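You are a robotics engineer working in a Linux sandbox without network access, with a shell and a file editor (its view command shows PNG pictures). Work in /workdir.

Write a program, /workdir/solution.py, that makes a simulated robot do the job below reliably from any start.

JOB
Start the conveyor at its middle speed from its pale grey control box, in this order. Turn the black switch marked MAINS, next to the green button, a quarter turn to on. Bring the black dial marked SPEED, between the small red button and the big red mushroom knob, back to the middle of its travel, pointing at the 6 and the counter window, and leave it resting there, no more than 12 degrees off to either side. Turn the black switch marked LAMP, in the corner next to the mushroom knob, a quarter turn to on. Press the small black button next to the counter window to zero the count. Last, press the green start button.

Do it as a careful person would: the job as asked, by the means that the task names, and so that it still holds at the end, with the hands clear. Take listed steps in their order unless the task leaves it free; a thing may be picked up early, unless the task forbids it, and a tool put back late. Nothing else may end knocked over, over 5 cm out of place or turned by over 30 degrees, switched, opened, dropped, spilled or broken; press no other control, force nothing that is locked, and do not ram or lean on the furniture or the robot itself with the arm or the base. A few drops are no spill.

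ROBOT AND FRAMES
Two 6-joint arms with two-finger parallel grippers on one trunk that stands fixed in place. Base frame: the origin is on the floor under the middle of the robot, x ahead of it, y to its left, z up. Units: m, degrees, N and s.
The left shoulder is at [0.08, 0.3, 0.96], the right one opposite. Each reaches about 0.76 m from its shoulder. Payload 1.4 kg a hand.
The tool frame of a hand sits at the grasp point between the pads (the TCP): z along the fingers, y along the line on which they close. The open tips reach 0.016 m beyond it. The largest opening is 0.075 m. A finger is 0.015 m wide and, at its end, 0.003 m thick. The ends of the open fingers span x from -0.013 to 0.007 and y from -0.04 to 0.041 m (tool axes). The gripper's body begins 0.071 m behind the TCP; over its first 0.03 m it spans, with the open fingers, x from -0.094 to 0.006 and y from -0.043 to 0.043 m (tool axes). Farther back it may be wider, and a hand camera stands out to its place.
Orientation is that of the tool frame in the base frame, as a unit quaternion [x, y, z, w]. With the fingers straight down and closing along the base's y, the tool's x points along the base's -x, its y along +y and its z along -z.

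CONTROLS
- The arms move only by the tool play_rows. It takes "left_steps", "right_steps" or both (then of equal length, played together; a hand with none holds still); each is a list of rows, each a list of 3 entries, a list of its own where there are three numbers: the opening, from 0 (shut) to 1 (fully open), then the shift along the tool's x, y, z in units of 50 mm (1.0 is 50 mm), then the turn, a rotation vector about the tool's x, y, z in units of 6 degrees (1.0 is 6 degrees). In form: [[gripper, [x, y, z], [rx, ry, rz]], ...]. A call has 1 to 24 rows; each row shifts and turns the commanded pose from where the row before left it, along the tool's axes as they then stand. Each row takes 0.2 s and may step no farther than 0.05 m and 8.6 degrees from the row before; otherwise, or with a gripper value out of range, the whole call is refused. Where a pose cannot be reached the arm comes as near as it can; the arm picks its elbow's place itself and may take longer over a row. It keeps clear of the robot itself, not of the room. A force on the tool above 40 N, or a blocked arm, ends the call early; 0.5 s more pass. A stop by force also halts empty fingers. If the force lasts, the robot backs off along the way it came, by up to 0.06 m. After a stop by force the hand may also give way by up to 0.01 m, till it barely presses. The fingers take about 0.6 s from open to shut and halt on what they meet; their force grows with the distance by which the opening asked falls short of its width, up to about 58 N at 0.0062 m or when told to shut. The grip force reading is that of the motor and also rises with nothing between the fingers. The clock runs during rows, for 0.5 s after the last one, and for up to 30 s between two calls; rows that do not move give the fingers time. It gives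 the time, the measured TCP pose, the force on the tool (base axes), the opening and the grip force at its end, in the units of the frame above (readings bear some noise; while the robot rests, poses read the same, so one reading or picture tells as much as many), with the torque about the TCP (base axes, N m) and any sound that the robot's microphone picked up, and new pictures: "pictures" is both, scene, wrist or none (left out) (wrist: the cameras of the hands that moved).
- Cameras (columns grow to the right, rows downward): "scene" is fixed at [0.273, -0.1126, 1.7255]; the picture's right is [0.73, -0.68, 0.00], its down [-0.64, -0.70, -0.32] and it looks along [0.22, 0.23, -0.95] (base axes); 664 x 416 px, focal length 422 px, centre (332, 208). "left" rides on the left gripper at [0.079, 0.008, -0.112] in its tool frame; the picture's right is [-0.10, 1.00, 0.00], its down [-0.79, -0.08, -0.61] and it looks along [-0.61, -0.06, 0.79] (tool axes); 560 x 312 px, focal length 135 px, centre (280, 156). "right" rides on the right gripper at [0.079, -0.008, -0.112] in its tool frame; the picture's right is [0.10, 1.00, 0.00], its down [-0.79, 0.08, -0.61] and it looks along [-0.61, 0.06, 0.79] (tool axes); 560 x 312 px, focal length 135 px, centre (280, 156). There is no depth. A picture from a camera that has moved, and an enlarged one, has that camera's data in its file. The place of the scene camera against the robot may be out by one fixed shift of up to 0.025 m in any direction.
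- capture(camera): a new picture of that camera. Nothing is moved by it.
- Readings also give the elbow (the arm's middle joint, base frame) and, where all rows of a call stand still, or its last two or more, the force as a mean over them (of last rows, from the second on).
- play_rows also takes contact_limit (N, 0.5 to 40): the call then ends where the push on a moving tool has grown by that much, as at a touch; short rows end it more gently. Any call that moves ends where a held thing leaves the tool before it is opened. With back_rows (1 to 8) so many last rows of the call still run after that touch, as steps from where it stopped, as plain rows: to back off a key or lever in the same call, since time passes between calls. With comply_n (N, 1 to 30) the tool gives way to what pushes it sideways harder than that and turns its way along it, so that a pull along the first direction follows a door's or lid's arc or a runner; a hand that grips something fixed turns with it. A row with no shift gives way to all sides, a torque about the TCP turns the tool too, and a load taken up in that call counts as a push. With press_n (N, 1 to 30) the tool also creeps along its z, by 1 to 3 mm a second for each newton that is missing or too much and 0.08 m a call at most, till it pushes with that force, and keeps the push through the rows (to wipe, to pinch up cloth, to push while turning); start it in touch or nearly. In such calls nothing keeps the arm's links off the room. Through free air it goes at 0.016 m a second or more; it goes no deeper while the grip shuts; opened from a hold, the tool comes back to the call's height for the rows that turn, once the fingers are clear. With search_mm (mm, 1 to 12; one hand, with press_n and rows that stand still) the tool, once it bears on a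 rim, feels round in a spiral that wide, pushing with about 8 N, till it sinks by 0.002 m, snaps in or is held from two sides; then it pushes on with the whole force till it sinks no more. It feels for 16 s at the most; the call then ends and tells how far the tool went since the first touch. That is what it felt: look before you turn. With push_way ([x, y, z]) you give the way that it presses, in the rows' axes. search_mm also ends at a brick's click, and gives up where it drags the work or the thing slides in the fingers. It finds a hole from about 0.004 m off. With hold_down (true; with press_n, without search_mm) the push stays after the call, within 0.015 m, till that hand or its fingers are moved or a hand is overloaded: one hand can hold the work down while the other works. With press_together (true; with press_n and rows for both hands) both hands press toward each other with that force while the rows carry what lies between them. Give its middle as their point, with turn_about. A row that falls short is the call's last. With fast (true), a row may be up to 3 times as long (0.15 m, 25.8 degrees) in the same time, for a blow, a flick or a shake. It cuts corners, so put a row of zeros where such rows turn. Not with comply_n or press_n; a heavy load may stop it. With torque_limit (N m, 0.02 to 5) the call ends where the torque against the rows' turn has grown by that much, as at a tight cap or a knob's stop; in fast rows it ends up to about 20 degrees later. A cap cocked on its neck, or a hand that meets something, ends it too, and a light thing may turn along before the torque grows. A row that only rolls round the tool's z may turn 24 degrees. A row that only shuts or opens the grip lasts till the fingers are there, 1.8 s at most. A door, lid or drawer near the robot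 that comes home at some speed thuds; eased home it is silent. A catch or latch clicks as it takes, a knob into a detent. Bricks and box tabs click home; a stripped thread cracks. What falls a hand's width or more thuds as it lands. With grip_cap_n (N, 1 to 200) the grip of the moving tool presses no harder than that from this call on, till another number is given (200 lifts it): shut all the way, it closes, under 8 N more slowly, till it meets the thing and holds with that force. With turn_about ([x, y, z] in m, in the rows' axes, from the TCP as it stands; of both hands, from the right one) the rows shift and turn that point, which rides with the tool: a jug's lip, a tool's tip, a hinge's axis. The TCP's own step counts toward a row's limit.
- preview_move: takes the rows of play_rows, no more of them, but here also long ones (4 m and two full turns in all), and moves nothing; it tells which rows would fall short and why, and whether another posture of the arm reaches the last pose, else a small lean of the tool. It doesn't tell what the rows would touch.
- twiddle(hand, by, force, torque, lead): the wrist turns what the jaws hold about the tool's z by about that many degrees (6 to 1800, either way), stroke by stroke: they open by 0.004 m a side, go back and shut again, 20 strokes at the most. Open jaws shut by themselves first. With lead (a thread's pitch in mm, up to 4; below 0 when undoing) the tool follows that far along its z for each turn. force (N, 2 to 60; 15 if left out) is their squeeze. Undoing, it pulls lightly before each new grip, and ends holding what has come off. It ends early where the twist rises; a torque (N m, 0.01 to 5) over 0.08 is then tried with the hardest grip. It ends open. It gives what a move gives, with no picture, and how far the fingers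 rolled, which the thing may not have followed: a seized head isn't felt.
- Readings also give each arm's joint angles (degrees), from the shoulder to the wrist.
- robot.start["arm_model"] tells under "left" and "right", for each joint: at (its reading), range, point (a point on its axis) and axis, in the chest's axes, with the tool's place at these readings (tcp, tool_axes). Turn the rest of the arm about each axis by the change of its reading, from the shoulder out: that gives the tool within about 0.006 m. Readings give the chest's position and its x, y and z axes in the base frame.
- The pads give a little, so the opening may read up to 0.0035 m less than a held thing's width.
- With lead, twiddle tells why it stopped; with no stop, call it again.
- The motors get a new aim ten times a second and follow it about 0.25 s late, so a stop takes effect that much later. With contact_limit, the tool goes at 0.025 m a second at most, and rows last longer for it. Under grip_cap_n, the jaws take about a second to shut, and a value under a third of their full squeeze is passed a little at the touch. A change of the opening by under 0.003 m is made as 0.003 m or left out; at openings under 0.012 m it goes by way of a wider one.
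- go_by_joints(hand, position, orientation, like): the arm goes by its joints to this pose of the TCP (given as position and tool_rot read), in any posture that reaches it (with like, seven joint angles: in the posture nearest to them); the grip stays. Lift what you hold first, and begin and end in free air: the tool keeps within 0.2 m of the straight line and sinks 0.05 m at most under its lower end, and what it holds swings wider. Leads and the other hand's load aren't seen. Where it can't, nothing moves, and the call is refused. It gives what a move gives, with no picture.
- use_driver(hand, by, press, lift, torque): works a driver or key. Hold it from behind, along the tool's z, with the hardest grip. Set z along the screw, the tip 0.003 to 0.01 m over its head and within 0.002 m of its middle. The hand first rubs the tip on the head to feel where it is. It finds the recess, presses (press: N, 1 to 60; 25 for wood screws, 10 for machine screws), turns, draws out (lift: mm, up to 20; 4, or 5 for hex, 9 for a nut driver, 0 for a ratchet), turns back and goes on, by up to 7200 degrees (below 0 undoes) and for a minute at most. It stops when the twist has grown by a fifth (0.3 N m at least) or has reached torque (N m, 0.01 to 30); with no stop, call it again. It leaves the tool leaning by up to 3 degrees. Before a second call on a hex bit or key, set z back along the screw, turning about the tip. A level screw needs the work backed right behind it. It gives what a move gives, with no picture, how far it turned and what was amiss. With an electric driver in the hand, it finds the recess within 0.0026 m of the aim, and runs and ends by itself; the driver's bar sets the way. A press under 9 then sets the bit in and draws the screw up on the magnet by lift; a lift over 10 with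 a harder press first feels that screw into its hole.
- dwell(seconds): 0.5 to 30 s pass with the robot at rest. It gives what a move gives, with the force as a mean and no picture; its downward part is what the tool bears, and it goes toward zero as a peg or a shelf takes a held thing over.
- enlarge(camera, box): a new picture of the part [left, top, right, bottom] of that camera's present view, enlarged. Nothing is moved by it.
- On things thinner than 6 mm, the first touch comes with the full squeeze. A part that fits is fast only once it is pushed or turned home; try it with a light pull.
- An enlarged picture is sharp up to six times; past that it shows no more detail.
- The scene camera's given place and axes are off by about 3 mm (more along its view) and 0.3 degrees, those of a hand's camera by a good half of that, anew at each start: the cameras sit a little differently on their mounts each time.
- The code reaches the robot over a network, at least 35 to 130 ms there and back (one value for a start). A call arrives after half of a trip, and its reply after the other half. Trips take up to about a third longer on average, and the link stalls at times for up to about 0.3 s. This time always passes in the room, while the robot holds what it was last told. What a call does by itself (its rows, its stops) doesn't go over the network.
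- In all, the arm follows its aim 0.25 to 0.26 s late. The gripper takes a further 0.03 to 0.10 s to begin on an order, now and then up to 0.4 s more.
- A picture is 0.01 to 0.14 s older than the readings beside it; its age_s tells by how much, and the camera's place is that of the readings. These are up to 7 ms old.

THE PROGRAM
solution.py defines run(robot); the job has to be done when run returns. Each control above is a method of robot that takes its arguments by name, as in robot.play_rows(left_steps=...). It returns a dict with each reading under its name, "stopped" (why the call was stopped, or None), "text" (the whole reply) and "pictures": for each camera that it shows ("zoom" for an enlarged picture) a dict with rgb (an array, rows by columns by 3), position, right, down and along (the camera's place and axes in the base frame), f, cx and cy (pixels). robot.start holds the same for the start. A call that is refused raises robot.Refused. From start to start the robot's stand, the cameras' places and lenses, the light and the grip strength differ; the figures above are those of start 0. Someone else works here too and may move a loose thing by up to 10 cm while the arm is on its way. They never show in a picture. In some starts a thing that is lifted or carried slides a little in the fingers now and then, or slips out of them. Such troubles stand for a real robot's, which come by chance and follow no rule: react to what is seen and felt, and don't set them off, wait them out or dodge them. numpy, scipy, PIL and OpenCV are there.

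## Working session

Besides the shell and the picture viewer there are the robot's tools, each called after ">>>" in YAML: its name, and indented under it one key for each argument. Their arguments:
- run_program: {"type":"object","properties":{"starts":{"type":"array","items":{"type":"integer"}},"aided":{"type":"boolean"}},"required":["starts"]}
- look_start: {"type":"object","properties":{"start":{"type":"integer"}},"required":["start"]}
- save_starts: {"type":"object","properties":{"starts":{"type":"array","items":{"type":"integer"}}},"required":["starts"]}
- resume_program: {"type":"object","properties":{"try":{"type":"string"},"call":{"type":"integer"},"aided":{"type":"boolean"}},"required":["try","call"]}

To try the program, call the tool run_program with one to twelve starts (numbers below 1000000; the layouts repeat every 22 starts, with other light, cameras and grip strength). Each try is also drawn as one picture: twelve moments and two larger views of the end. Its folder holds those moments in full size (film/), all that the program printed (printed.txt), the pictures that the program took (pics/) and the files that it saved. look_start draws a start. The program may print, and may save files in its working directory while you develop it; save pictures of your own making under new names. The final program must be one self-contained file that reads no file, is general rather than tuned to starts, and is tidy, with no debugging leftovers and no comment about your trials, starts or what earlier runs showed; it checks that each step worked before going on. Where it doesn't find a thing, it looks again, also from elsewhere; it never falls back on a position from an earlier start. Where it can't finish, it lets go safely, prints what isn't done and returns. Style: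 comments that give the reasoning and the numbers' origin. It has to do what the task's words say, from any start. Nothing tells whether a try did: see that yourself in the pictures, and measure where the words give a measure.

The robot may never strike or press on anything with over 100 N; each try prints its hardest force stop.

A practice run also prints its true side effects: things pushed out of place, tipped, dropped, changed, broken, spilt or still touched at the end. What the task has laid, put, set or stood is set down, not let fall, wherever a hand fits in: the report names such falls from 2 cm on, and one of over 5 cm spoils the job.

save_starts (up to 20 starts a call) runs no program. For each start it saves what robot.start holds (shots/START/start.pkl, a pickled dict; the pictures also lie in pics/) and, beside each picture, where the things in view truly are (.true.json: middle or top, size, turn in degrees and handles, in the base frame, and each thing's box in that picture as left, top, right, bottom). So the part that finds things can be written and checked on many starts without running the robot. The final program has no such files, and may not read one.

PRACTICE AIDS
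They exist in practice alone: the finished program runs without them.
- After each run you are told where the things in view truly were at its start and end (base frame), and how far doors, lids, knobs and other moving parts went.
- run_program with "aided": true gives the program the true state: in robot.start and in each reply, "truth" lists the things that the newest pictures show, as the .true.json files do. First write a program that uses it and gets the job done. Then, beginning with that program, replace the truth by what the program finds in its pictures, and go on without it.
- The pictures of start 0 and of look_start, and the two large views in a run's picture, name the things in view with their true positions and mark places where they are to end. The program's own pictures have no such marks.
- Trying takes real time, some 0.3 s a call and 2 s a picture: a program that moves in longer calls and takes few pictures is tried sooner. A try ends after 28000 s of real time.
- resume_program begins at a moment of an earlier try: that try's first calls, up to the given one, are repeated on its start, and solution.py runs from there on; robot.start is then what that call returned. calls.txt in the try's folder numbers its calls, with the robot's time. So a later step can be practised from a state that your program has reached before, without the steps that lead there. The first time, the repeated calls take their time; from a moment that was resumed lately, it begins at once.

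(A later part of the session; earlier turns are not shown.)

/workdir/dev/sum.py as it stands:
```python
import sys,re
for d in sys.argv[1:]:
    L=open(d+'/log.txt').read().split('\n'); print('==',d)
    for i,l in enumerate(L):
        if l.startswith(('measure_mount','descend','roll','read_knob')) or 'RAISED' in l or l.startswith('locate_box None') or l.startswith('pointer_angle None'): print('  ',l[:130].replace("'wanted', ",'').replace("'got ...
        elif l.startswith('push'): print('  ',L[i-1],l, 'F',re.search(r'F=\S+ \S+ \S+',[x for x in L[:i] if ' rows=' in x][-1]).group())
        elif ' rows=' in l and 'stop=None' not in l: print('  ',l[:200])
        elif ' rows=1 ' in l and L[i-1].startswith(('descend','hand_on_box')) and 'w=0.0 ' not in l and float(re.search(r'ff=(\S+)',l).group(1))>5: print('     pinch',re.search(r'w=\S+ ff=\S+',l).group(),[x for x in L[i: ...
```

>>> run_program:
  starts: [10,11,12,13,14,15,16,17]

```text
start 10: the program ran to its end; ended at 117 s after 100 calls; force stops 0; side effects: none; picture: runs/011_start10/film.png
truly, at the start (base frame, m): mains switch middle [0.562, -0.027, 0.805], turned to 0.0 degrees (shut 0.0, open 90.0); speed dial middle [0.562, 0.135, 0.805], turned to 90.0 degrees (shut -110.0, open 110.0); lamp switch middle [0.496, 0.215, 0.805], turned to 0.0 degrees (shut 0.0, open 90.0); zero button middle [0.499, 0.171, 0.8], slid to -0.0 (shut 0.0, open 0.004); start button middle [0.562, 0.033, 0.8], slid to -0.0 (shut 0.0, open 0.004); emergency stop knob middle [0.564, 0.201, 0.819], slid to 0.0 (shut 0.0, open 0.008); baseless vacuum jug middle [0.578, -0.428, 0.841], turned 150.0 degrees; based vacuum jug middle [0.621, -0.204, 0.841], turned 165.0 degrees; jug base middle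 [0.645, -0.21, 0.96], turned 165.0 degrees; stop button middle [0.562, 0.081, 0.8], slid to -0.0 (shut 0.0, open 0.004); jug lid middle [0.597, -0.439, 0.729], turned to 0.0 degrees (shut 0.0, open 70.0); jug lid middle [0.642, -0.209, 0.729], turned to 0.0 degrees (shut 0.0, open 70.0)
truly, at the end (base frame, m): mains switch middle [0.562, -0.027, 0.805], turned to 90.0 degrees (shut 0.0, open 90.0); speed dial middle [0.562, 0.135, 0.805], turned to -0.1 degrees (shut -110.0, open 110.0); lamp switch middle [0.496, 0.215, 0.805], turned to 90.0 degrees (shut 0.0, open 90.0); zero button middle [0.499, 0.171, 0.8], slid to -0.0 (shut 0.0, open 0.004); start button middle [0.562, 0.033, 0.8], slid to -0.0 (shut 0.0, open 0.004); emergency stop knob middle [0.564, 0.201, 0.819], slid to 0.0 (shut 0.0, open 0.008); baseless vacuum jug middle [0.578, -0.428, 0.841], turned 150.0 degrees; based vacuum jug middle [0.621, -0.204, 0.841], turned 165.0 degrees; jug base middle [0.645, -0.21, 0.96], turned 165.0 degrees; stop button middle [0.562, 0.081, 0.8], slid to -0.0 (shut 0.0, open 0.004); jug lid middle [0.597, -0.439, 0.729], turned to 0.0 degrees (shut 0.0, open 70.0); jug lid middle [0.642, -0.209, 0.729], turned to 0.0 degrees (shut 0.0, open 70.0)
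truly, parts that move: mains switch turns from 0 (shut) to 90 (open) degrees: 0 at the start, 0 to 90 on the way, 90 at the end; speed dial turns from -110 (shut) to 110 (open) degrees: 90 at the start, -0.1 to 90.5 on the way, -0.1 at the end; lamp switch turns from 0 (shut) to 90 (open) degrees: 0 at the start, 0 to 90 on the way, 90 at the end; zero button slides from 0 (shut) to 4 (open) mm: -0 at the start, -0 to 4 on the way, -0 at the end; start button slides from 0 (shut) to 4 (open) mm: -0 at the start, -0 to 4 on the way, -0 at the end; emergency stop knob slides from 0 (shut) to 8 (open) mm: 0 at the start, 0 to 0 on the way, 0 at the end; stop button slides from 0 (shut) to 4 (open) mm: -0 at the start, -0 to -0 on the way, -0 at the end; jug lid turns from 0 (shut) to 70 (open) degrees: 0 at the start, 0 to 0 on the way, 0 at the end
start 10 fault ('shift', (25, 0, 0))
MAINS switch: reads 90 degrees
SPEED dial: reads 0 degrees
LAMP switch: reads 89 degrees
ZERO button: pressed
START button: pressed
cpu 5.7 calls 100

start 11: the program ran to its end; ended at 112 s after 97 calls; force stops 0; side effects: none; picture: runs/011_start11/film.png
truly, at the start (base frame, m): mains switch middle [0.612, -0.027, 0.805], turned to 0.0 degrees (shut 0.0, open 90.0); speed dial middle [0.612, 0.135, 0.805], turned to 90.0 degrees (shut -110.0, open 110.0); lamp switch middle [0.546, 0.215, 0.805], turned to 0.0 degrees (shut 0.0, open 90.0); zero button middle [0.549, 0.171, 0.8], slid to -0.0 (shut 0.0, open 0.004); start button middle [0.612, 0.033, 0.8], slid to -0.0 (shut 0.0, open 0.004); emergency stop knob middle [0.614, 0.201, 0.819], slid to 0.0 (shut 0.0, open 0.008); baseless vacuum jug middle [0.628, -0.428, 0.841], turned 150.0 degrees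; based vacuum jug middle [0.671, -0.204, 0.841], turned 165.0 degrees; stop button middle [0.612, 0.081, 0.8], slid to -0.0 (shut 0.0, open 0.004); jug base middle [0.695, -0.21, 0.96], turned 165.0 degrees; jug lid middle [0.647, -0.439, 0.729], turned to 0.0 degrees (shut 0.0, open 70.0); jug lid middle [0.692, -0.209, 0.729], turned to 0.0 degrees (shut 0.0, open 70.0)
truly, at the end (base frame, m): mains switch middle [0.612, -0.027, 0.805], turned to 90.0 degrees (shut 0.0, open 90.0); speed dial middle [0.612, 0.135, 0.805], turned to 1.2 degrees (shut -110.0, open 110.0); lamp switch middle [0.546, 0.215, 0.805], turned to 90.0 degrees (shut 0.0, open 90.0); zero button middle [0.549, 0.171, 0.8], slid to -0.0 (shut 0.0, open 0.004); start button middle [0.612, 0.033, 0.8], slid to -0.0 (shut 0.0, open 0.004); emergency stop knob middle [0.614, 0.201, 0.819], slid to 0.0 (shut 0.0, open 0.008); baseless vacuum jug middle [0.628, -0.428, 0.841], turned 150.0 degrees; based vacuum jug middle [0.671, -0.204, 0.841], turned 165.0 degrees; stop button middle [0.612, 0.081, 0.8], slid to -0.0 (shut 0.0, open 0.004); jug base middle [0.695, -0.21, 0.96], turned 165.0 degrees; jug lid middle [0.647, -0.439, 0.729], turned to 0.0 degrees (shut 0.0, open 70.0); jug lid middle [0.692, -0.209, 0.729], turned to 0.0 degrees (shut 0.0, open 70.0)
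truly, parts that move: mains switch turns from 0 (shut) to 90 (open) degrees: 0 at the start, 0 to 90 on the way, 90 at the end; speed dial turns from -110 (shut) to 110 (open) degrees: 90 at the start, 1.2 to 90 on the way, 1.2 at the end; lamp switch turns from 0 (shut) to 90 (open) degrees: 0 at the start, 0 to 90 on the way, 90 at the end; zero button slides from 0 (shut) to 4 (open) mm: -0 at the start, -0 to 4 on the way, -0 at the end; start button slides from 0 (shut) to 4 (open) mm: -0 at the start, -0 to 4 on the way, -0 at the end; emergency stop knob slides from 0 (shut) to 8 (open) mm: 0 at the start, 0 to 0 on the way, 0 at the end; stop button slides from 0 (shut) to 4 (open) mm: -0 at the start, -0 to -0 on the way, -0 at the end; jug lid turns from 0 (shut) to 70 (open) degrees: 0 at the start, 0 to 0 on the way, 0 at the end
start 11 fault ('shift', (-8, 12, -20))
MAINS switch: reads 88 degrees
SPEED dial: reads 0 degrees
LAMP switch: reads 91 degrees
ZERO button: pressed
START button: pressed
cpu 5.6 calls 97

start 12: the program ran to its end; ended at 113 s after 100 calls; force stops 0; side effects: none; picture: runs/011_start12/film.png
truly, at the start (base frame, m): mains switch middle [0.612, -0.027, 0.805], turned to 0.0 degrees (shut 0.0, open 90.0); speed dial middle [0.612, 0.135, 0.805], turned to 90.0 degrees (shut -110.0, open 110.0); lamp switch middle [0.546, 0.215, 0.805], turned to 0.0 degrees (shut 0.0, open 90.0); zero button middle [0.549, 0.171, 0.8], slid to -0.0 (shut 0.0, open 0.004); start button middle [0.612, 0.033, 0.8], slid to -0.0 (shut 0.0, open 0.004); emergency stop knob middle [0.614, 0.201, 0.819], slid to 0.0 (shut 0.0, open 0.008); baseless vacuum jug middle [0.628, -0.428, 0.841], turned 150.0 degrees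; based vacuum jug middle [0.671, -0.204, 0.841], turned 165.0 degrees; stop button middle [0.612, 0.081, 0.8], slid to -0.0 (shut 0.0, open 0.004); jug base middle [0.695, -0.21, 0.96], turned 165.0 degrees; jug lid middle [0.647, -0.439, 0.729], turned to 0.0 degrees (shut 0.0, open 70.0); jug lid middle [0.692, -0.209, 0.729], turned to 0.0 degrees (shut 0.0, open 70.0)
truly, at the end (base frame, m): mains switch middle [0.612, -0.027, 0.805], turned to 90.0 degrees (shut 0.0, open 90.0); speed dial middle [0.612, 0.135, 0.805], turned to -0.1 degrees (shut -110.0, open 110.0); lamp switch middle [0.546, 0.215, 0.805], turned to 90.0 degrees (shut 0.0, open 90.0); zero button middle [0.549, 0.171, 0.8], slid to -0.0 (shut 0.0, open 0.004); start button middle [0.612, 0.033, 0.8], slid to -0.0 (shut 0.0, open 0.004); emergency stop knob middle [0.614, 0.201, 0.819], slid to 0.0 (shut 0.0, open 0.008); baseless vacuum jug middle [0.628, -0.428, 0.841], turned 150.0 degrees; based vacuum jug middle [0.671, -0.204, 0.841], turned 165.0 degrees; stop button middle [0.612, 0.081, 0.8], slid to -0.0 (shut 0.0, open 0.004); jug base middle [0.695, -0.21, 0.96], turned 165.0 degrees; jug lid middle [0.647, -0.439, 0.729], turned to 0.0 degrees (shut 0.0, open 70.0); jug lid middle [0.692, -0.209, 0.729], turned to 0.0 degrees (shut 0.0, open 70.0)
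truly, parts that move: mains switch turns from 0 (shut) to 90 (open) degrees: 0 at the start, 0 to 90 on the way, 90 at the end; speed dial turns from -110 (shut) to 110 (open) degrees: 90 at the start, -0.1 to 90 on the way, -0.1 at the end; lamp switch turns from 0 (shut) to 90 (open) degrees: 0 at the start, 0 to 90 on the way, 90 at the end; zero button slides from 0 (shut) to 4 (open) mm: -0 at the start, -0 to 4 on the way, -0 at the end; start button slides from 0 (shut) to 4 (open) mm: -0 at the start, -0 to 4 on the way, -0 at the end; emergency stop knob slides from 0 (shut) to 8 (open) mm: 0 at the start, 0 to 0 on the way, 0 at the end; stop button slides from 0 (shut) to 4 (open) mm: -0 at the start, -0 to -0 on the way, -0 at the end; jug lid turns from 0 (shut) to 70 (open) degrees: 0 at the start, 0 to 0 on the way, 0 at the end
start 12 fault ('blank', ('scene',))
MAINS switch: reads 90 degrees
SPEED dial: reads -1 degrees
LAMP switch: reads 91 degrees
ZERO button: pressed
START button: pressed
cpu 5.8 calls 100

start 13: the program ran to its end; ended at 140 s after 123 calls; force stops 0; side effects: none; picture: runs/011_start13/film.png
truly, at the start (base frame, m): mains switch middle [0.612, -0.027, 0.805], turned to 0.0 degrees (shut 0.0, open 90.0); speed dial middle [0.612, 0.135, 0.805], turned to 90.0 degrees (shut -110.0, open 110.0); lamp switch middle [0.546, 0.215, 0.805], turned to 0.0 degrees (shut 0.0, open 90.0); zero button middle [0.549, 0.171, 0.8], slid to -0.0 (shut 0.0, open 0.004); start button middle [0.612, 0.033, 0.8], slid to -0.0 (shut 0.0, open 0.004); emergency stop knob middle [0.614, 0.201, 0.819], slid to 0.0 (shut 0.0, open 0.008); baseless vacuum jug middle [0.628, -0.428, 0.841], turned 150.0 degrees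; based vacuum jug middle [0.671, -0.204, 0.841], turned 165.0 degrees; stop button middle [0.612, 0.081, 0.8], slid to -0.0 (shut 0.0, open 0.004); jug base middle [0.695, -0.21, 0.96], turned 165.0 degrees; jug lid middle [0.647, -0.439, 0.729], turned to 0.0 degrees (shut 0.0, open 70.0); jug lid middle [0.692, -0.209, 0.729], turned to 0.0 degrees (shut 0.0, open 70.0)
truly, at the end (base frame, m): mains switch middle [0.612, -0.027, 0.805], turned to 90.0 degrees (shut 0.0, open 90.0); speed dial middle [0.612, 0.135, 0.805], turned to 0.5 degrees (shut -110.0, open 110.0); lamp switch middle [0.546, 0.215, 0.805], turned to 90.0 degrees (shut 0.0, open 90.0); zero button middle [0.549, 0.171, 0.8], slid to -0.0 (shut 0.0, open 0.004); start button middle [0.612, 0.033, 0.8], slid to -0.0 (shut 0.0, open 0.004); emergency stop knob middle [0.614, 0.201, 0.819], slid to 0.0 (shut 0.0, open 0.008); baseless vacuum jug middle [0.628, -0.428, 0.841], turned 150.0 degrees; based vacuum jug middle [0.671, -0.204, 0.841], turned 165.0 degrees; stop button middle [0.612, 0.081, 0.8], slid to -0.0 (shut 0.0, open 0.004); jug base middle [0.695, -0.21, 0.96], turned 165.0 degrees; jug lid middle [0.647, -0.439, 0.729], turned to 0.0 degrees (shut 0.0, open 70.0); jug lid middle [0.692, -0.209, 0.729], turned to 0.0 degrees (shut 0.0, open 70.0)
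truly, parts that move: mains switch turns from 0 (shut) to 90 (open) degrees: 0 at the start, 0 to 90 on the way, 90 at the end; speed dial turns from -110 (shut) to 110 (open) degrees: 90 at the start, 0.5 to 90.2 on the way, 0.5 at the end; lamp switch turns from 0 (shut) to 90 (open) degrees: 0 at the start, 0 to 90 on the way, 90 at the end; zero button slides from 0 (shut) to 4 (open) mm: -0 at the start, -0 to 4 on the way, -0 at the end; start button slides from 0 (shut) to 4 (open) mm: -0 at the start, -0 to 4 on the way, -0 at the end; emergency stop knob slides from 0 (shut) to 8 (open) mm: 0 at the start, 0 to 0 on the way, 0 at the end; stop button slides from 0 (shut) to 4 (open) mm: -0 at the start, -0 to -0 on the way, -0 at the end; jug lid turns from 0 (shut) to 70 (open) degrees: 0 at the start, 0 to 0 on the way, 0 at the end
start 13 fault ('blank', ('scene', 'right'))
MAINS switch: reads 90 degrees
SPEED dial: reads 1 degrees
LAMP switch: reads 91 degrees
ZERO button: pressed
START button: pressed
cpu 7.2 calls 123

start 14: the program ran to its end; ended at 149 s after 129 calls; force stops 0; side effects: none; picture: runs/011_start14/film.png
truly, at the start (base frame, m): mains switch middle [0.612, -0.027, 0.805], turned to 0.0 degrees (shut 0.0, open 90.0); speed dial middle [0.612, 0.135, 0.805], turned to 90.0 degrees (shut -110.0, open 110.0); lamp switch middle [0.546, 0.215, 0.805], turned to 0.0 degrees (shut 0.0, open 90.0); zero button middle [0.549, 0.171, 0.8], slid to -0.0 (shut 0.0, open 0.004); start button middle [0.612, 0.033, 0.8], slid to -0.0 (shut 0.0, open 0.004); emergency stop knob middle [0.614, 0.201, 0.819], slid to 0.0 (shut 0.0, open 0.008); baseless vacuum jug middle [0.628, -0.428, 0.841], turned 150.0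 degrees; based vacuum jug middle [0.671, -0.204, 0.841], turned 165.0 degrees; stop button middle [0.612, 0.081, 0.8], slid to -0.0 (shut 0.0, open 0.004); jug base middle [0.695, -0.21, 0.96], turned 165.0 degrees; jug lid middle [0.647, -0.439, 0.729], turned to 0.0 degrees (shut 0.0, open 70.0); jug lid middle [0.692, -0.209, 0.729], turned to 0.0 degrees (shut 0.0, open 70.0)
truly, at the end (base frame, m): mains switch middle [0.612, -0.027, 0.805], turned to 90.0 degrees (shut 0.0, open 90.0); speed dial middle [0.612, 0.135, 0.805], turned to -0.3 degrees (shut -110.0, open 110.0); lamp switch middle [0.546, 0.215, 0.805], turned to 89.8 degrees (shut 0.0, open 90.0); zero button middle [0.549, 0.171, 0.8], slid to -0.0 (shut 0.0, open 0.004); start button middle [0.612, 0.033, 0.8], slid to -0.0 (shut 0.0, open 0.004); emergency stop knob middle [0.614, 0.201, 0.819], slid to 0.0 (shut 0.0, open 0.008); baseless vacuum jug middle [0.628, -0.428, 0.841], turned 150.0 degrees; stop button middle [0.612, 0.081, 0.8], slid to -0.0 (shut 0.0, open 0.004); based vacuum jug middle [0.671, -0.204, 0.841], turned 165.0 degrees; jug base middle [0.695, -0.21, 0.96], turned 165.0 degrees; jug lid middle [0.647, -0.439, 0.729], turned to 0.0 degrees (shut 0.0, open 70.0); jug lid middle [0.692, -0.209, 0.729], turned to 0.0 degrees (shut 0.0, open 70.0)
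truly, parts that move: mains switch turns from 0 (shut) to 90 (open) degrees: 0 at the start, 0 to 90 on the way, 90 at the end; speed dial turns from -110 (shut) to 110 (open) degrees: 90 at the start, -0.3 to 90.5 on the way, -0.3 at the end; lamp switch turns from 0 (shut) to 90 (open) degrees: 0 at the start, 0 to 90 on the way, 89.8 at the end; zero button slides from 0 (shut) to 4 (open) mm: -0 at the start, -0 to 4 on the way, -0 at the end; start button slides from 0 (shut) to 4 (open) mm: -0 at the start, -0 to 4 on the way, -0 at the end; emergency stop knob slides from 0 (shut) to 8 (open) mm: 0 at the start, 0 to 0 on the way, 0 at the end; stop button slides from 0 (shut) to 4 (open) mm: -0 at the start, -0 to -0 on the way, -0 at the end; jug lid turns from 0 (shut) to 70 (open) degrees: 0 at the start, 0 to 0 on the way, 0 at the end
start 14 fault ('torque',)
MAINS switch: reads 91 degrees
SPEED dial: reads -1 degrees
LAMP switch: reads 90 degrees
ZERO button: pressed
START button: pressed
cpu 7.6 calls 129

start 15: the program ran to its end; ended at 194 s after 172 calls; force stops 0; side effects: none; picture: runs/011_start15/film.png
truly, at the start (base frame, m): mains switch middle [0.612, -0.027, 0.805], turned to 0.0 degrees (shut 0.0, open 90.0); speed dial middle [0.612, 0.135, 0.805], turned to 90.0 degrees (shut -110.0, open 110.0); lamp switch middle [0.546, 0.215, 0.805], turned to 0.0 degrees (shut 0.0, open 90.0); zero button middle [0.549, 0.171, 0.8], slid to -0.0 (shut 0.0, open 0.004); start button middle [0.612, 0.033, 0.8], slid to -0.0 (shut 0.0, open 0.004); emergency stop knob middle [0.614, 0.201, 0.819], slid to 0.0 (shut 0.0, open 0.008); baseless vacuum jug middle [0.628, -0.428, 0.841], turned 150.0 degrees; based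 vacuum jug middle [0.671, -0.204, 0.841], turned 165.0 degrees; jug base middle [0.695, -0.21, 0.96], turned 165.0 degrees; stop button middle [0.612, 0.081, 0.8], slid to -0.0 (shut 0.0, open 0.004); jug lid middle [0.647, -0.439, 0.729], turned to 0.0 degrees (shut 0.0, open 70.0); jug lid middle [0.692, -0.209, 0.729], turned to 0.0 degrees (shut 0.0, open 70.0)
truly, at the end (base frame, m): mains switch middle [0.612, -0.027, 0.805], turned to 90.0 degrees (shut 0.0, open 90.0); speed dial middle [0.612, 0.135, 0.805], turned to 1.1 degrees (shut -110.0, open 110.0); lamp switch middle [0.546, 0.215, 0.805], turned to 90.0 degrees (shut 0.0, open 90.0); zero button middle [0.549, 0.171, 0.8], slid to -0.0 (shut 0.0, open 0.004); start button middle [0.612, 0.033, 0.8], slid to -0.0 (shut 0.0, open 0.004); emergency stop knob middle [0.614, 0.201, 0.819], slid to 0.0 (shut 0.0, open 0.008); baseless vacuum jug middle [0.628, -0.428, 0.841], turned 150.0 degrees; based vacuum jug middle [0.671, -0.204, 0.841], turned 165.0 degrees; jug base middle [0.695, -0.21, 0.96], turned 165.0 degrees; stop button middle [0.612, 0.081, 0.8], slid to -0.0 (shut 0.0, open 0.004); jug lid middle [0.647, -0.439, 0.729], turned to 0.0 degrees (shut 0.0, open 70.0); jug lid middle [0.692, -0.209, 0.729], turned to 0.0 degrees (shut 0.0, open 70.0)
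truly, parts that move: mains switch turns from 0 (shut) to 90 (open) degrees: 0 at the start, 0 to 90 on the way, 90 at the end; speed dial turns from -110 (shut) to 110 (open) degrees: 90 at the start, 1.1 to 90.4 on the way, 1.1 at the end; lamp switch turns from 0 (shut) to 90 (open) degrees: 0 at the start, 0 to 90 on the way, 90 at the end; zero button slides from 0 (shut) to 4 (open) mm: -0 at the start, -0 to 4 on the way, -0 at the end; start button slides from 0 (shut) to 4 (open) mm: -0 at the start, -0 to 4 on the way, -0 at the end; emergency stop knob slides from 0 (shut) to 8 (open) mm: 0 at the start, 0 to 0 on the way, 0 at the end; stop button slides from 0 (shut) to 4 (open) mm: -0 at the start, -0 to -0 on the way, -0 at the end; jug lid turns from 0 (shut) to 70 (open) degrees: 0 at the start, 0 to 0 on the way, 0 at the end
start 15 fault ('miss', -14)
MAINS switch: reads 91 degrees
SPEED dial: reads 0 degrees
LAMP switch: reads 90 degrees
ZERO button: pressed
START button: pressed
cpu 10.1 calls 172

start 16: the program ran to its end; ended at 123 s after 107 calls; force stops 0; side effects: none; picture: runs/011_start16/film.png
truly, at the start (base frame, m): mains switch middle [0.612, -0.027, 0.805], turned to 0.0 degrees (shut 0.0, open 90.0); speed dial middle [0.612, 0.135, 0.805], turned to 90.0 degrees (shut -110.0, open 110.0); lamp switch middle [0.546, 0.215, 0.805], turned to 0.0 degrees (shut 0.0, open 90.0); zero button middle [0.549, 0.171, 0.8], slid to -0.0 (shut 0.0, open 0.004); start button middle [0.612, 0.033, 0.8], slid to -0.0 (shut 0.0, open 0.004); emergency stop knob middle [0.614, 0.201, 0.819], slid to 0.0 (shut 0.0, open 0.008); baseless vacuum jug middle [0.628, -0.428, 0.841], turned 150.0 degrees; based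 vacuum jug middle [0.671, -0.204, 0.841], turned 165.0 degrees; stop button middle [0.612, 0.081, 0.8], slid to -0.0 (shut 0.0, open 0.004); jug base middle [0.695, -0.21, 0.96], turned 165.0 degrees; jug lid middle [0.647, -0.439, 0.729], turned to 0.0 degrees (shut 0.0, open 70.0); jug lid middle [0.692, -0.209, 0.729], turned to 0.0 degrees (shut 0.0, open 70.0)
truly, at the end (base frame, m): mains switch middle [0.612, -0.027, 0.805], turned to 90.0 degrees (shut 0.0, open 90.0); speed dial middle [0.612, 0.135, 0.805], turned to 0.4 degrees (shut -110.0, open 110.0); lamp switch middle [0.546, 0.215, 0.805], turned to 90.0 degrees (shut 0.0, open 90.0); zero button middle [0.549, 0.171, 0.8], slid to -0.0 (shut 0.0, open 0.004); start button middle [0.612, 0.033, 0.8], slid to -0.0 (shut 0.0, open 0.004); emergency stop knob middle [0.614, 0.201, 0.819], slid to 0.0 (shut 0.0, open 0.008); baseless vacuum jug middle [0.628, -0.428, 0.841], turned 150.0 degrees; based vacuum jug middle [0.671, -0.204, 0.841], turned 165.0 degrees; stop button middle [0.612, 0.081, 0.8], slid to -0.0 (shut 0.0, open 0.004); jug base middle [0.695, -0.21, 0.96], turned 165.0 degrees; jug lid middle [0.647, -0.439, 0.729], turned to 0.0 degrees (shut 0.0, open 70.0); jug lid middle [0.692, -0.209, 0.729], turned to 0.0 degrees (shut 0.0, open 70.0)
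truly, parts that move: mains switch turns from 0 (shut) to 90 (open) degrees: 0 at the start, 0 to 90 on the way, 90 at the end; speed dial turns from -110 (shut) to 110 (open) degrees: 90 at the start, 0.4 to 90.8 on the way, 0.4 at the end; lamp switch turns from 0 (shut) to 90 (open) degrees: 0 at the start, 0 to 90 on the way, 90 at the end; zero button slides from 0 (shut) to 4 (open) mm: -0 at the start, -0 to 4 on the way, -0 at the end; start button slides from 0 (shut) to 4 (open) mm: -0 at the start, -0 to 4 on the way, -0 at the end; emergency stop knob slides from 0 (shut) to 8 (open) mm: 0 at the start, 0 to 0 on the way, 0 at the end; stop button slides from 0 (shut) to 4 (open) mm: -0 at the start, -0 to -0 on the way, -0 at the end; jug lid turns from 0 (shut) to 70 (open) degrees: 0 at the start, 0 to 0 on the way, 0 at the end
start 16 fault ('deaf',)
MAINS switch: reads 91 degrees
SPEED dial: reads 1 degrees
LAMP switch: reads 90 degrees
ZERO button: pressed
START button: pressed
cpu 5.9 calls 107

start 17: the program ran to its end; ended at 114 s after 97 calls; force stops 0; side effects: none; picture: runs/011_start17/film.png
truly, at the start (base frame, m): mains switch middle [0.612, -0.027, 0.805], turned to 0.0 degrees (shut 0.0, open 90.0); speed dial middle [0.612, 0.135, 0.805], turned to 90.0 degrees (shut -110.0, open 110.0); lamp switch middle [0.546, 0.215, 0.805], turned to 0.0 degrees (shut 0.0, open 90.0); zero button middle [0.549, 0.171, 0.8], slid to -0.0 (shut 0.0, open 0.004); start button middle [0.612, 0.033, 0.8], slid to -0.0 (shut 0.0, open 0.004); emergency stop knob middle [0.614, 0.201, 0.819], slid to 0.0 (shut 0.0, open 0.008); baseless vacuum jug middle [0.628, -0.428, 0.841], turned 150.0 degrees; based vacuum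 jug middle [0.671, -0.204, 0.841], turned 165.0 degrees; stop button middle [0.612, 0.081, 0.8], slid to -0.0 (shut 0.0, open 0.004); jug base middle [0.695, -0.21, 0.96], turned 165.0 degrees; jug lid middle [0.647, -0.439, 0.729], turned to 0.0 degrees (shut 0.0, open 70.0); jug lid middle [0.692, -0.209, 0.729], turned to 0.0 degrees (shut 0.0, open 70.0)
truly, at the end (base frame, m): mains switch middle [0.612, -0.027, 0.805], turned to 90.0 degrees (shut 0.0, open 90.0); speed dial middle [0.612, 0.135, 0.805], turned to 1.5 degrees (shut -110.0, open 110.0); lamp switch middle [0.546, 0.215, 0.805], turned to 89.9 degrees (shut 0.0, open 90.0); zero button middle [0.549, 0.171, 0.8], slid to -0.0 (shut 0.0, open 0.004); start button middle [0.612, 0.033, 0.8], slid to -0.0 (shut 0.0, open 0.004); emergency stop knob middle [0.614, 0.201, 0.819], slid to 0.0 (shut 0.0, open 0.008); baseless vacuum jug middle [0.628, -0.428, 0.841], turned 150.0 degrees; based vacuum jug middle [0.671, -0.204, 0.841], turned 165.0 degrees; jug base middle [0.695, -0.21, 0.96], turned 165.0 degrees; stop button middle [0.612, 0.081, 0.8], slid to -0.0 (shut 0.0, open 0.004); jug lid middle [0.647, -0.439, 0.729], turned to 0.0 degrees (shut 0.0, open 70.0); jug lid middle [0.692, -0.209, 0.729], turned to 0.0 degrees (shut 0.0, open 70.0)
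truly, parts that move: mains switch turns from 0 (shut) to 90 (open) degrees: 0 at the start, 0 to 90 on the way, 90 at the end; speed dial turns from -110 (shut) to 110 (open) degrees: 90 at the start, 1.3 to 90.7 on the way, 1.5 at the end; lamp switch turns from 0 (shut) to 90 (open) degrees: 0 at the start, 0 to 90 on the way, 89.9 at the end; zero button slides from 0 (shut) to 4 (open) mm: -0 at the start, -0 to 4 on the way, -0 at the end; start button slides from 0 (shut) to 4 (open) mm: -0 at the start, -0 to 4 on the way, -0 at the end; emergency stop knob slides from 0 (shut) to 8 (open) mm: 0 at the start, 0 to 0 on the way, 0 at the end; stop button slides from 0 (shut) to 4 (open) mm: -0 at the start, -0 to -0 on the way, -0 at the end; jug lid turns from 0 (shut) to 70 (open) degrees: 0 at the start, 0 to 0 on the way, 0 at the end
start 17 fault ('blind', 0.25)
MAINS switch: reads 90 degrees
SPEED dial: reads 2 degrees
LAMP switch: reads 90 degrees
ZERO button: pressed
START button: pressed
cpu 5.4 calls 97
```

```bash
cd /workdir && python dev/sum.py runs/011_start14 runs/011_start15 | cut -c1-190; for s in 10 11 12 13 16 17; do python dev/sum.py runs/011_start$s | grep -E "==|mount|RAISED|None|push" | cut -c1-150; done; grep -v fit_box runs/011_start13/log.txt | head -40 | cut -c1-110
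```

```text
== runs/011_start14
   measure_mount (True, [-0.76, -0.97, 1.15])
   read_knob ('MAINS switch', 0.0)
   descend ([3.4, -0.9], 0.0, 14.3, -> [2.5, -1.4, 14.7])
      #19 t=24.7 rows=21 stop=stopped in row 7 (left hand): the torque grew by the amount asked; the commanded pose is now the measured one F=[-0.4, 0.2, 0.6] T=[0.14, 0.1, -0.04] w=0.009 ff
   roll (-94.0, False)
   read_knob ('MAINS switch', 30.0)
   descend ([3.0, -1.7], -30.0, 12.0, -> [3.1, -2.9, 17.0])
   roll (-64.6, True)
   read_knob ('MAINS switch', 91.0)
   read_knob ('SPEED dial', 89.0)
   descend ([1.5, 160.7], -89.0, 15.2, -> [1.2, 161.8, 15.7])
      #54 t=70.9 rows=20 stop=stopped in row 19 (left hand): the torque grew by the amount asked; the commanded pose is now the measured one F=[3.1, -1.8, 0.7] T=[0.16, 0.12, 0.02] w=0.009 f
   roll (88.6, False)
   read_knob ('SPEED dial', 13.0)
   descend ([2.4, 161.4], -13.0, 12.1, -> [4.5, 160.3, 16.1])
   roll (13.1, True)
     pinch w=0.0093 ff=29.6 hand_on_box ([-69.4, 238.8, 56.3], 0.2)
   roll (1.5, True)
   read_knob ('SPEED dial', -1.0)
   read_knob ('LAMP switch', -1.0)
   descend ([-65.0, 241.6], 1.0, 12.2, -> [-65.2, 244.5, 10.5])
   roll (-94.7, True)
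   read_knob ('LAMP switch', 90.0)
   descend ([-60.7, 197.2], -18.7, 20.0, -> [-60.4, 197.6, 20.0])
   hand_on_box ([-61.2, 197.8, 6.0], -18.4) push ('ZERO button', True) F F=[-9.7, 2.0, 5.2]
   descend ([1.7, 59.1], -28.9, 20.0, -> [0.6, 58.8, 20.2])
   hand_on_box ([2.9, 57.6, 8.6], -28.8) push ('START button', True) F F=[0.1, 0.8, 4.6]
== runs/011_start15
   measure_mount (True, [-0.22, -0.09, -0.44])
   read_knob ('MAINS switch', -1.0)
   descend ([3.7, -14.9], 1.0, 14.4, -> [7.0, -19.8, 30.5])
   twist RAISED Setback('the fingertips stand at [ 10. -26.  19.] mm, not astride the MAINS switch')
   read_knob ('MAINS switch', 2.0)
   descend ([3.5, -0.9], -2.0, 14.2, -> [2.6, -0.5, 15.8])
   roll (-92.4, True)
   read_knob ('MAINS switch', 91.0)
   read_knob ('SPEED dial', 89.0)
   descend ([-12.2, 160.5], -89.0, 15.7, -> [-12.5, 160.4, 22.5])
   twist RAISED Setback('the fingertips stand at [-12. 160.  22.] mm, not astride the SPEED dial')
   read_knob ('SPEED dial', 90.0)
   descend ([1.8, 160.8], -90.0, 15.7, -> [0.4, 159.7, 14.6])
   roll (90.0, True)
   read_knob ('SPEED dial', 0.0)
   read_knob ('LAMP switch', 0.0)
   descend ([-64.7, 227.6], 0.0, 12.1, -> [-66.0, 226.7, 26.2])
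   twist RAISED Setback('the fingertips stand at [-66. 227.  27.] mm, not astride the LAMP switch')
   read_knob ('LAMP switch', 1.0)
   descend ([-64.7, 241.6], -1.0, 12.2, -> [-64.4, 242.7, 11.3])
   roll (-93.4, True)
   read_knob ('LAMP switch', 90.0)
   descend ([-64.7, 183.9], -16.5, 20.0, -> [-65.0, 183.2, 19.9])
   hand_on_box ([-66.7, 183.2, 1.7], -16.6) push ('ZERO button', np.False_) F F=[-6.1, 1.8, 11.2]
   descend ([-60.7, 197.3], -16.3, 20.0, -> [-63.0, 197.4, 17.8])
   hand_on_box ([-60.2, 197.1, 7.2], -16.5) push ('ZERO button', True) F F=[2.3, -1.0, 8.0]
   descend ([-4.7, 46.6], -27.1, 20.0, -> [-6.7, 45.5, 18.1])
   hand_on_box ([-3.2, 44.3, 4.1], -27.0) push ('START button', np.False_) F F=[-1.6, 1.6, 9.5]
   descend ([1.7, 59.1], -26.8, 20.0, -> [0.4, 58.7, 18.5])
   hand_on_box ([2.7, 58.4, 9.3], -27.1) push ('START button', True) F F=[-9.5, 3.1, 4.8]
== runs/011_start10
   measure_mount (True, [0.62, 1.68, -1.46])
   locate_box None
      #59 t=76.9 rows=21 stop=stopped in row 21 (left hand): the torque grew by the amount asked; the commanded pose is now the measured one F=[-1.7, 
   hand_on_box ([-59.3, 198.1, 6.4], -14.1) push ('ZERO button', True) F F=[7.8, -2.7, 8.6]
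   hand_on_box ([2.3, 59.2, 8.2], -26.6) push ('START button', True) F F=[-2.4, 0.4, 8.3]
== runs/011_start11
   measure_mount (True, [3.19, 0.62, -5.28])
   hand_on_box ([-60.7, 198.3, 7.9], -15.2) push ('ZERO button', True) F F=[2.7, -0.5, 7.6]
   hand_on_box ([1.6, 58.1, 9.2], -26.2) push ('START button', True) F F=[-9.5, 4.7, 5.9]
== runs/011_start12
   measure_mount (True, [1.05, -0.98, 0.14])
   locate_box None
   hand_on_box ([-59.5, 197.3, 7.3], -15.7) push ('ZERO button', True) F F=[-2.7, -0.3, 7.2]
   hand_on_box ([2.3, 57.8, 8.6], -26.5) push ('START button', True) F F=[-7.6, 4.0, 6.1]
== runs/011_start13
   locate_box None
   measure_mount (True, [0.75, 0.44, -3.3])
   hand_on_box ([-61.4, 195.8, 6.3], -17.7) push ('ZERO button', True) F F=[-7.5, 2.1, 6.8]
   hand_on_box ([2.3, 57.5, 8.5], -28.0) push ('START button', True) F F=[-15.0, 6.7, 5.4]
== runs/011_start16
   measure_mount (True, [1.89, 0.18, 2.27])
      #19 t=29.7 rows=21 stop=stopped in row 21 (left hand): the torque grew by the amount asked; the commanded pose is now the measured one F=[4.4, -
   hand_on_box ([-60.2, 199.1, 5.2], -13.9) push ('ZERO button', np.True_) F F=[-3.3, 1.7, 10.8]
   hand_on_box ([3.8, 57.8, 7.5], -25.3) push ('START button', np.True_) F F=[1.7, -0.8, 8.9]
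== runs/011_start17
   hand_on_box ([-61.5, 197.3, 2.1], -13.8) push ('ZERO button', True) F F=[-9.5, 1.5, 5.7]
   hand_on_box ([2.5, 57.5, 6.7], -25.2) push ('START button', True) F F=[4.2, -1.9, 6.0]
   #0 t=2.8 rows=10 stop=None F=[-0.1, 1.6, -2.1] T=[0.05, -0.02, 0.03] w=0.075 ff=0.1 heard=None q=[4.3, 19.4
   #1 capture {'camera': 'scene'} heard=None
   #2 capture {'camera': 'left'} heard=None
   #3 t=6.0 rows=11 stop=None F=[5.1, -0.5, 2.2] T=[0.01, 0.03, -0.02] w=0.075 ff=0.0 heard=None q=[0.0, 5.9, 
   #4 capture {'camera': 'scene'} heard=None
   #5 capture {'camera': 'left'} heard=None
   #6 enlarge {'camera': 'left', 'box': [13, 27, 385, 246]} heard=None
locate_box None
   #7 t=11.1 rows=20 stop=None F=[1.3, -0.2, 0.3] T=[-0.05, -0.02, 0.04] w=0.075 ff=0.0 heard=None q=[9.9, -2.
   #8 capture {'camera': 'scene'} heard=None
   #9 capture {'camera': 'left'} heard=None
   #10 t=17.0 rows=24 stop=None F=[2.4, -0.6, 1.2] T=[-0.01, 0.03, -0.03] w=0.075 ff=0.2 heard=None q=[-2.4, 5
   #11 t=18.8 rows=6 stop=None F=[3.4, 0.2, -1.2] T=[-0.04, -0.02, -0.08] w=0.075 ff=0.1 heard=None q=[-5.9, 3
   #12 capture {'camera': 'scene'} heard=None
   #13 capture {'camera': 'left'} heard=None
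   #14 enlarge {'camera': 'left', 'box': [54, 70, 216, 178]} heard=None
locate_box ([629.4, -9.8, 795.0], [0.5, 0.0, 2.6])
   #15 t=23.3 rows=16 stop=None F=[4.2, -1.3, 1.8] T=[0.05, 0.05, 0.07] w=0.075 ff=0.1 heard=None q=[17.8, 49.
   #16 t=24.5 rows=3 stop=None F=[0.2, 0.0, 0.7] T=[-0.01, -0.01, 0.07] w=0.075 ff=0.1 heard=None q=[17.8, 49.
   #17 enlarge {'camera': 'left', 'box': [228, 119, 326, 158]} heard=None
   #18 t=29.4 rows=3 stop=None F=[-5.4, 1.2, -0.8] T=[0.0, 0.01, 0.07] w=0.0 ff=7.6 heard=None q=[17.9, 49.9, 
   #19 enlarge {'camera': 'left', 'box': [228, 119, 326, 158]} heard=None
fingertip_pixel (array([ 84.65384615, 173.        ]), array([ 87.27195571, 167.48919711]))
fingertip_pixel (array([503.8902439, 138.       ]), array([497.63177532, 132.07722707]))
fingertip_pixel (array([291.25773196, 155.        ]), array([289.28957116, 150.87310196]))
measure_mount (True, [0.75, 0.44, -3.3])
   #20 enlarge {'camera': 'left', 'box': [112, 9, 448, 198]} heard=None
locate_box ([619.7, -31.8, 800.7], [-1.4, -0.3, 2.2])
   #21 t=32.1 rows=8 stop=None F=[-3.1, 1.4, 0.8] T=[0.02, 0.08, 0.06] w=0.026 ff=0.1 heard=None q=[28.0, 57.1
   #22 enlarge {'camera': 'left', 'box': [112, 9, 448, 198]} heard=None
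locate_box ([611.0, -35.2, 801.0], [-2.2, 0.4, 1.8])
   #23 enlarge {'camera': 'left', 'box': [229, 94, 279, 123]} heard=None
pointer_angle -1.0
read_knob ('MAINS switch', -1.0)
   #24 t=35.3 rows=11 stop=None F=[6.3, -3.6, 1.5] T=[0.08, 0.04, -0.06] w=0.026 ff=0.2 heard=None q=[32.3, 57
   #25 t=36.5 rows=2 stop=None F=[6.8, -3.4, 1.4] T=[0.05, 0.09, -0.02] w=0.026 ff=0.1 heard=None q=[32.4, 60.
   #26 enlarge {'camera': 'left', 'box': [112, 9, 448, 198]} heard=None
locate_box ([612.7, -34.8, 801.9], [-2.7, -0.1, 1.9])
hand_on_box ([2.0, -3.0, 59.0], 0.6)
   #27 t=37.9 rows=3 stop=None F=[-5.1, 3.5, 1.2] T=[0.07, 0.05, -0.01] w=0.026 ff=0.0 heard=None q=[32.2, 62.
```

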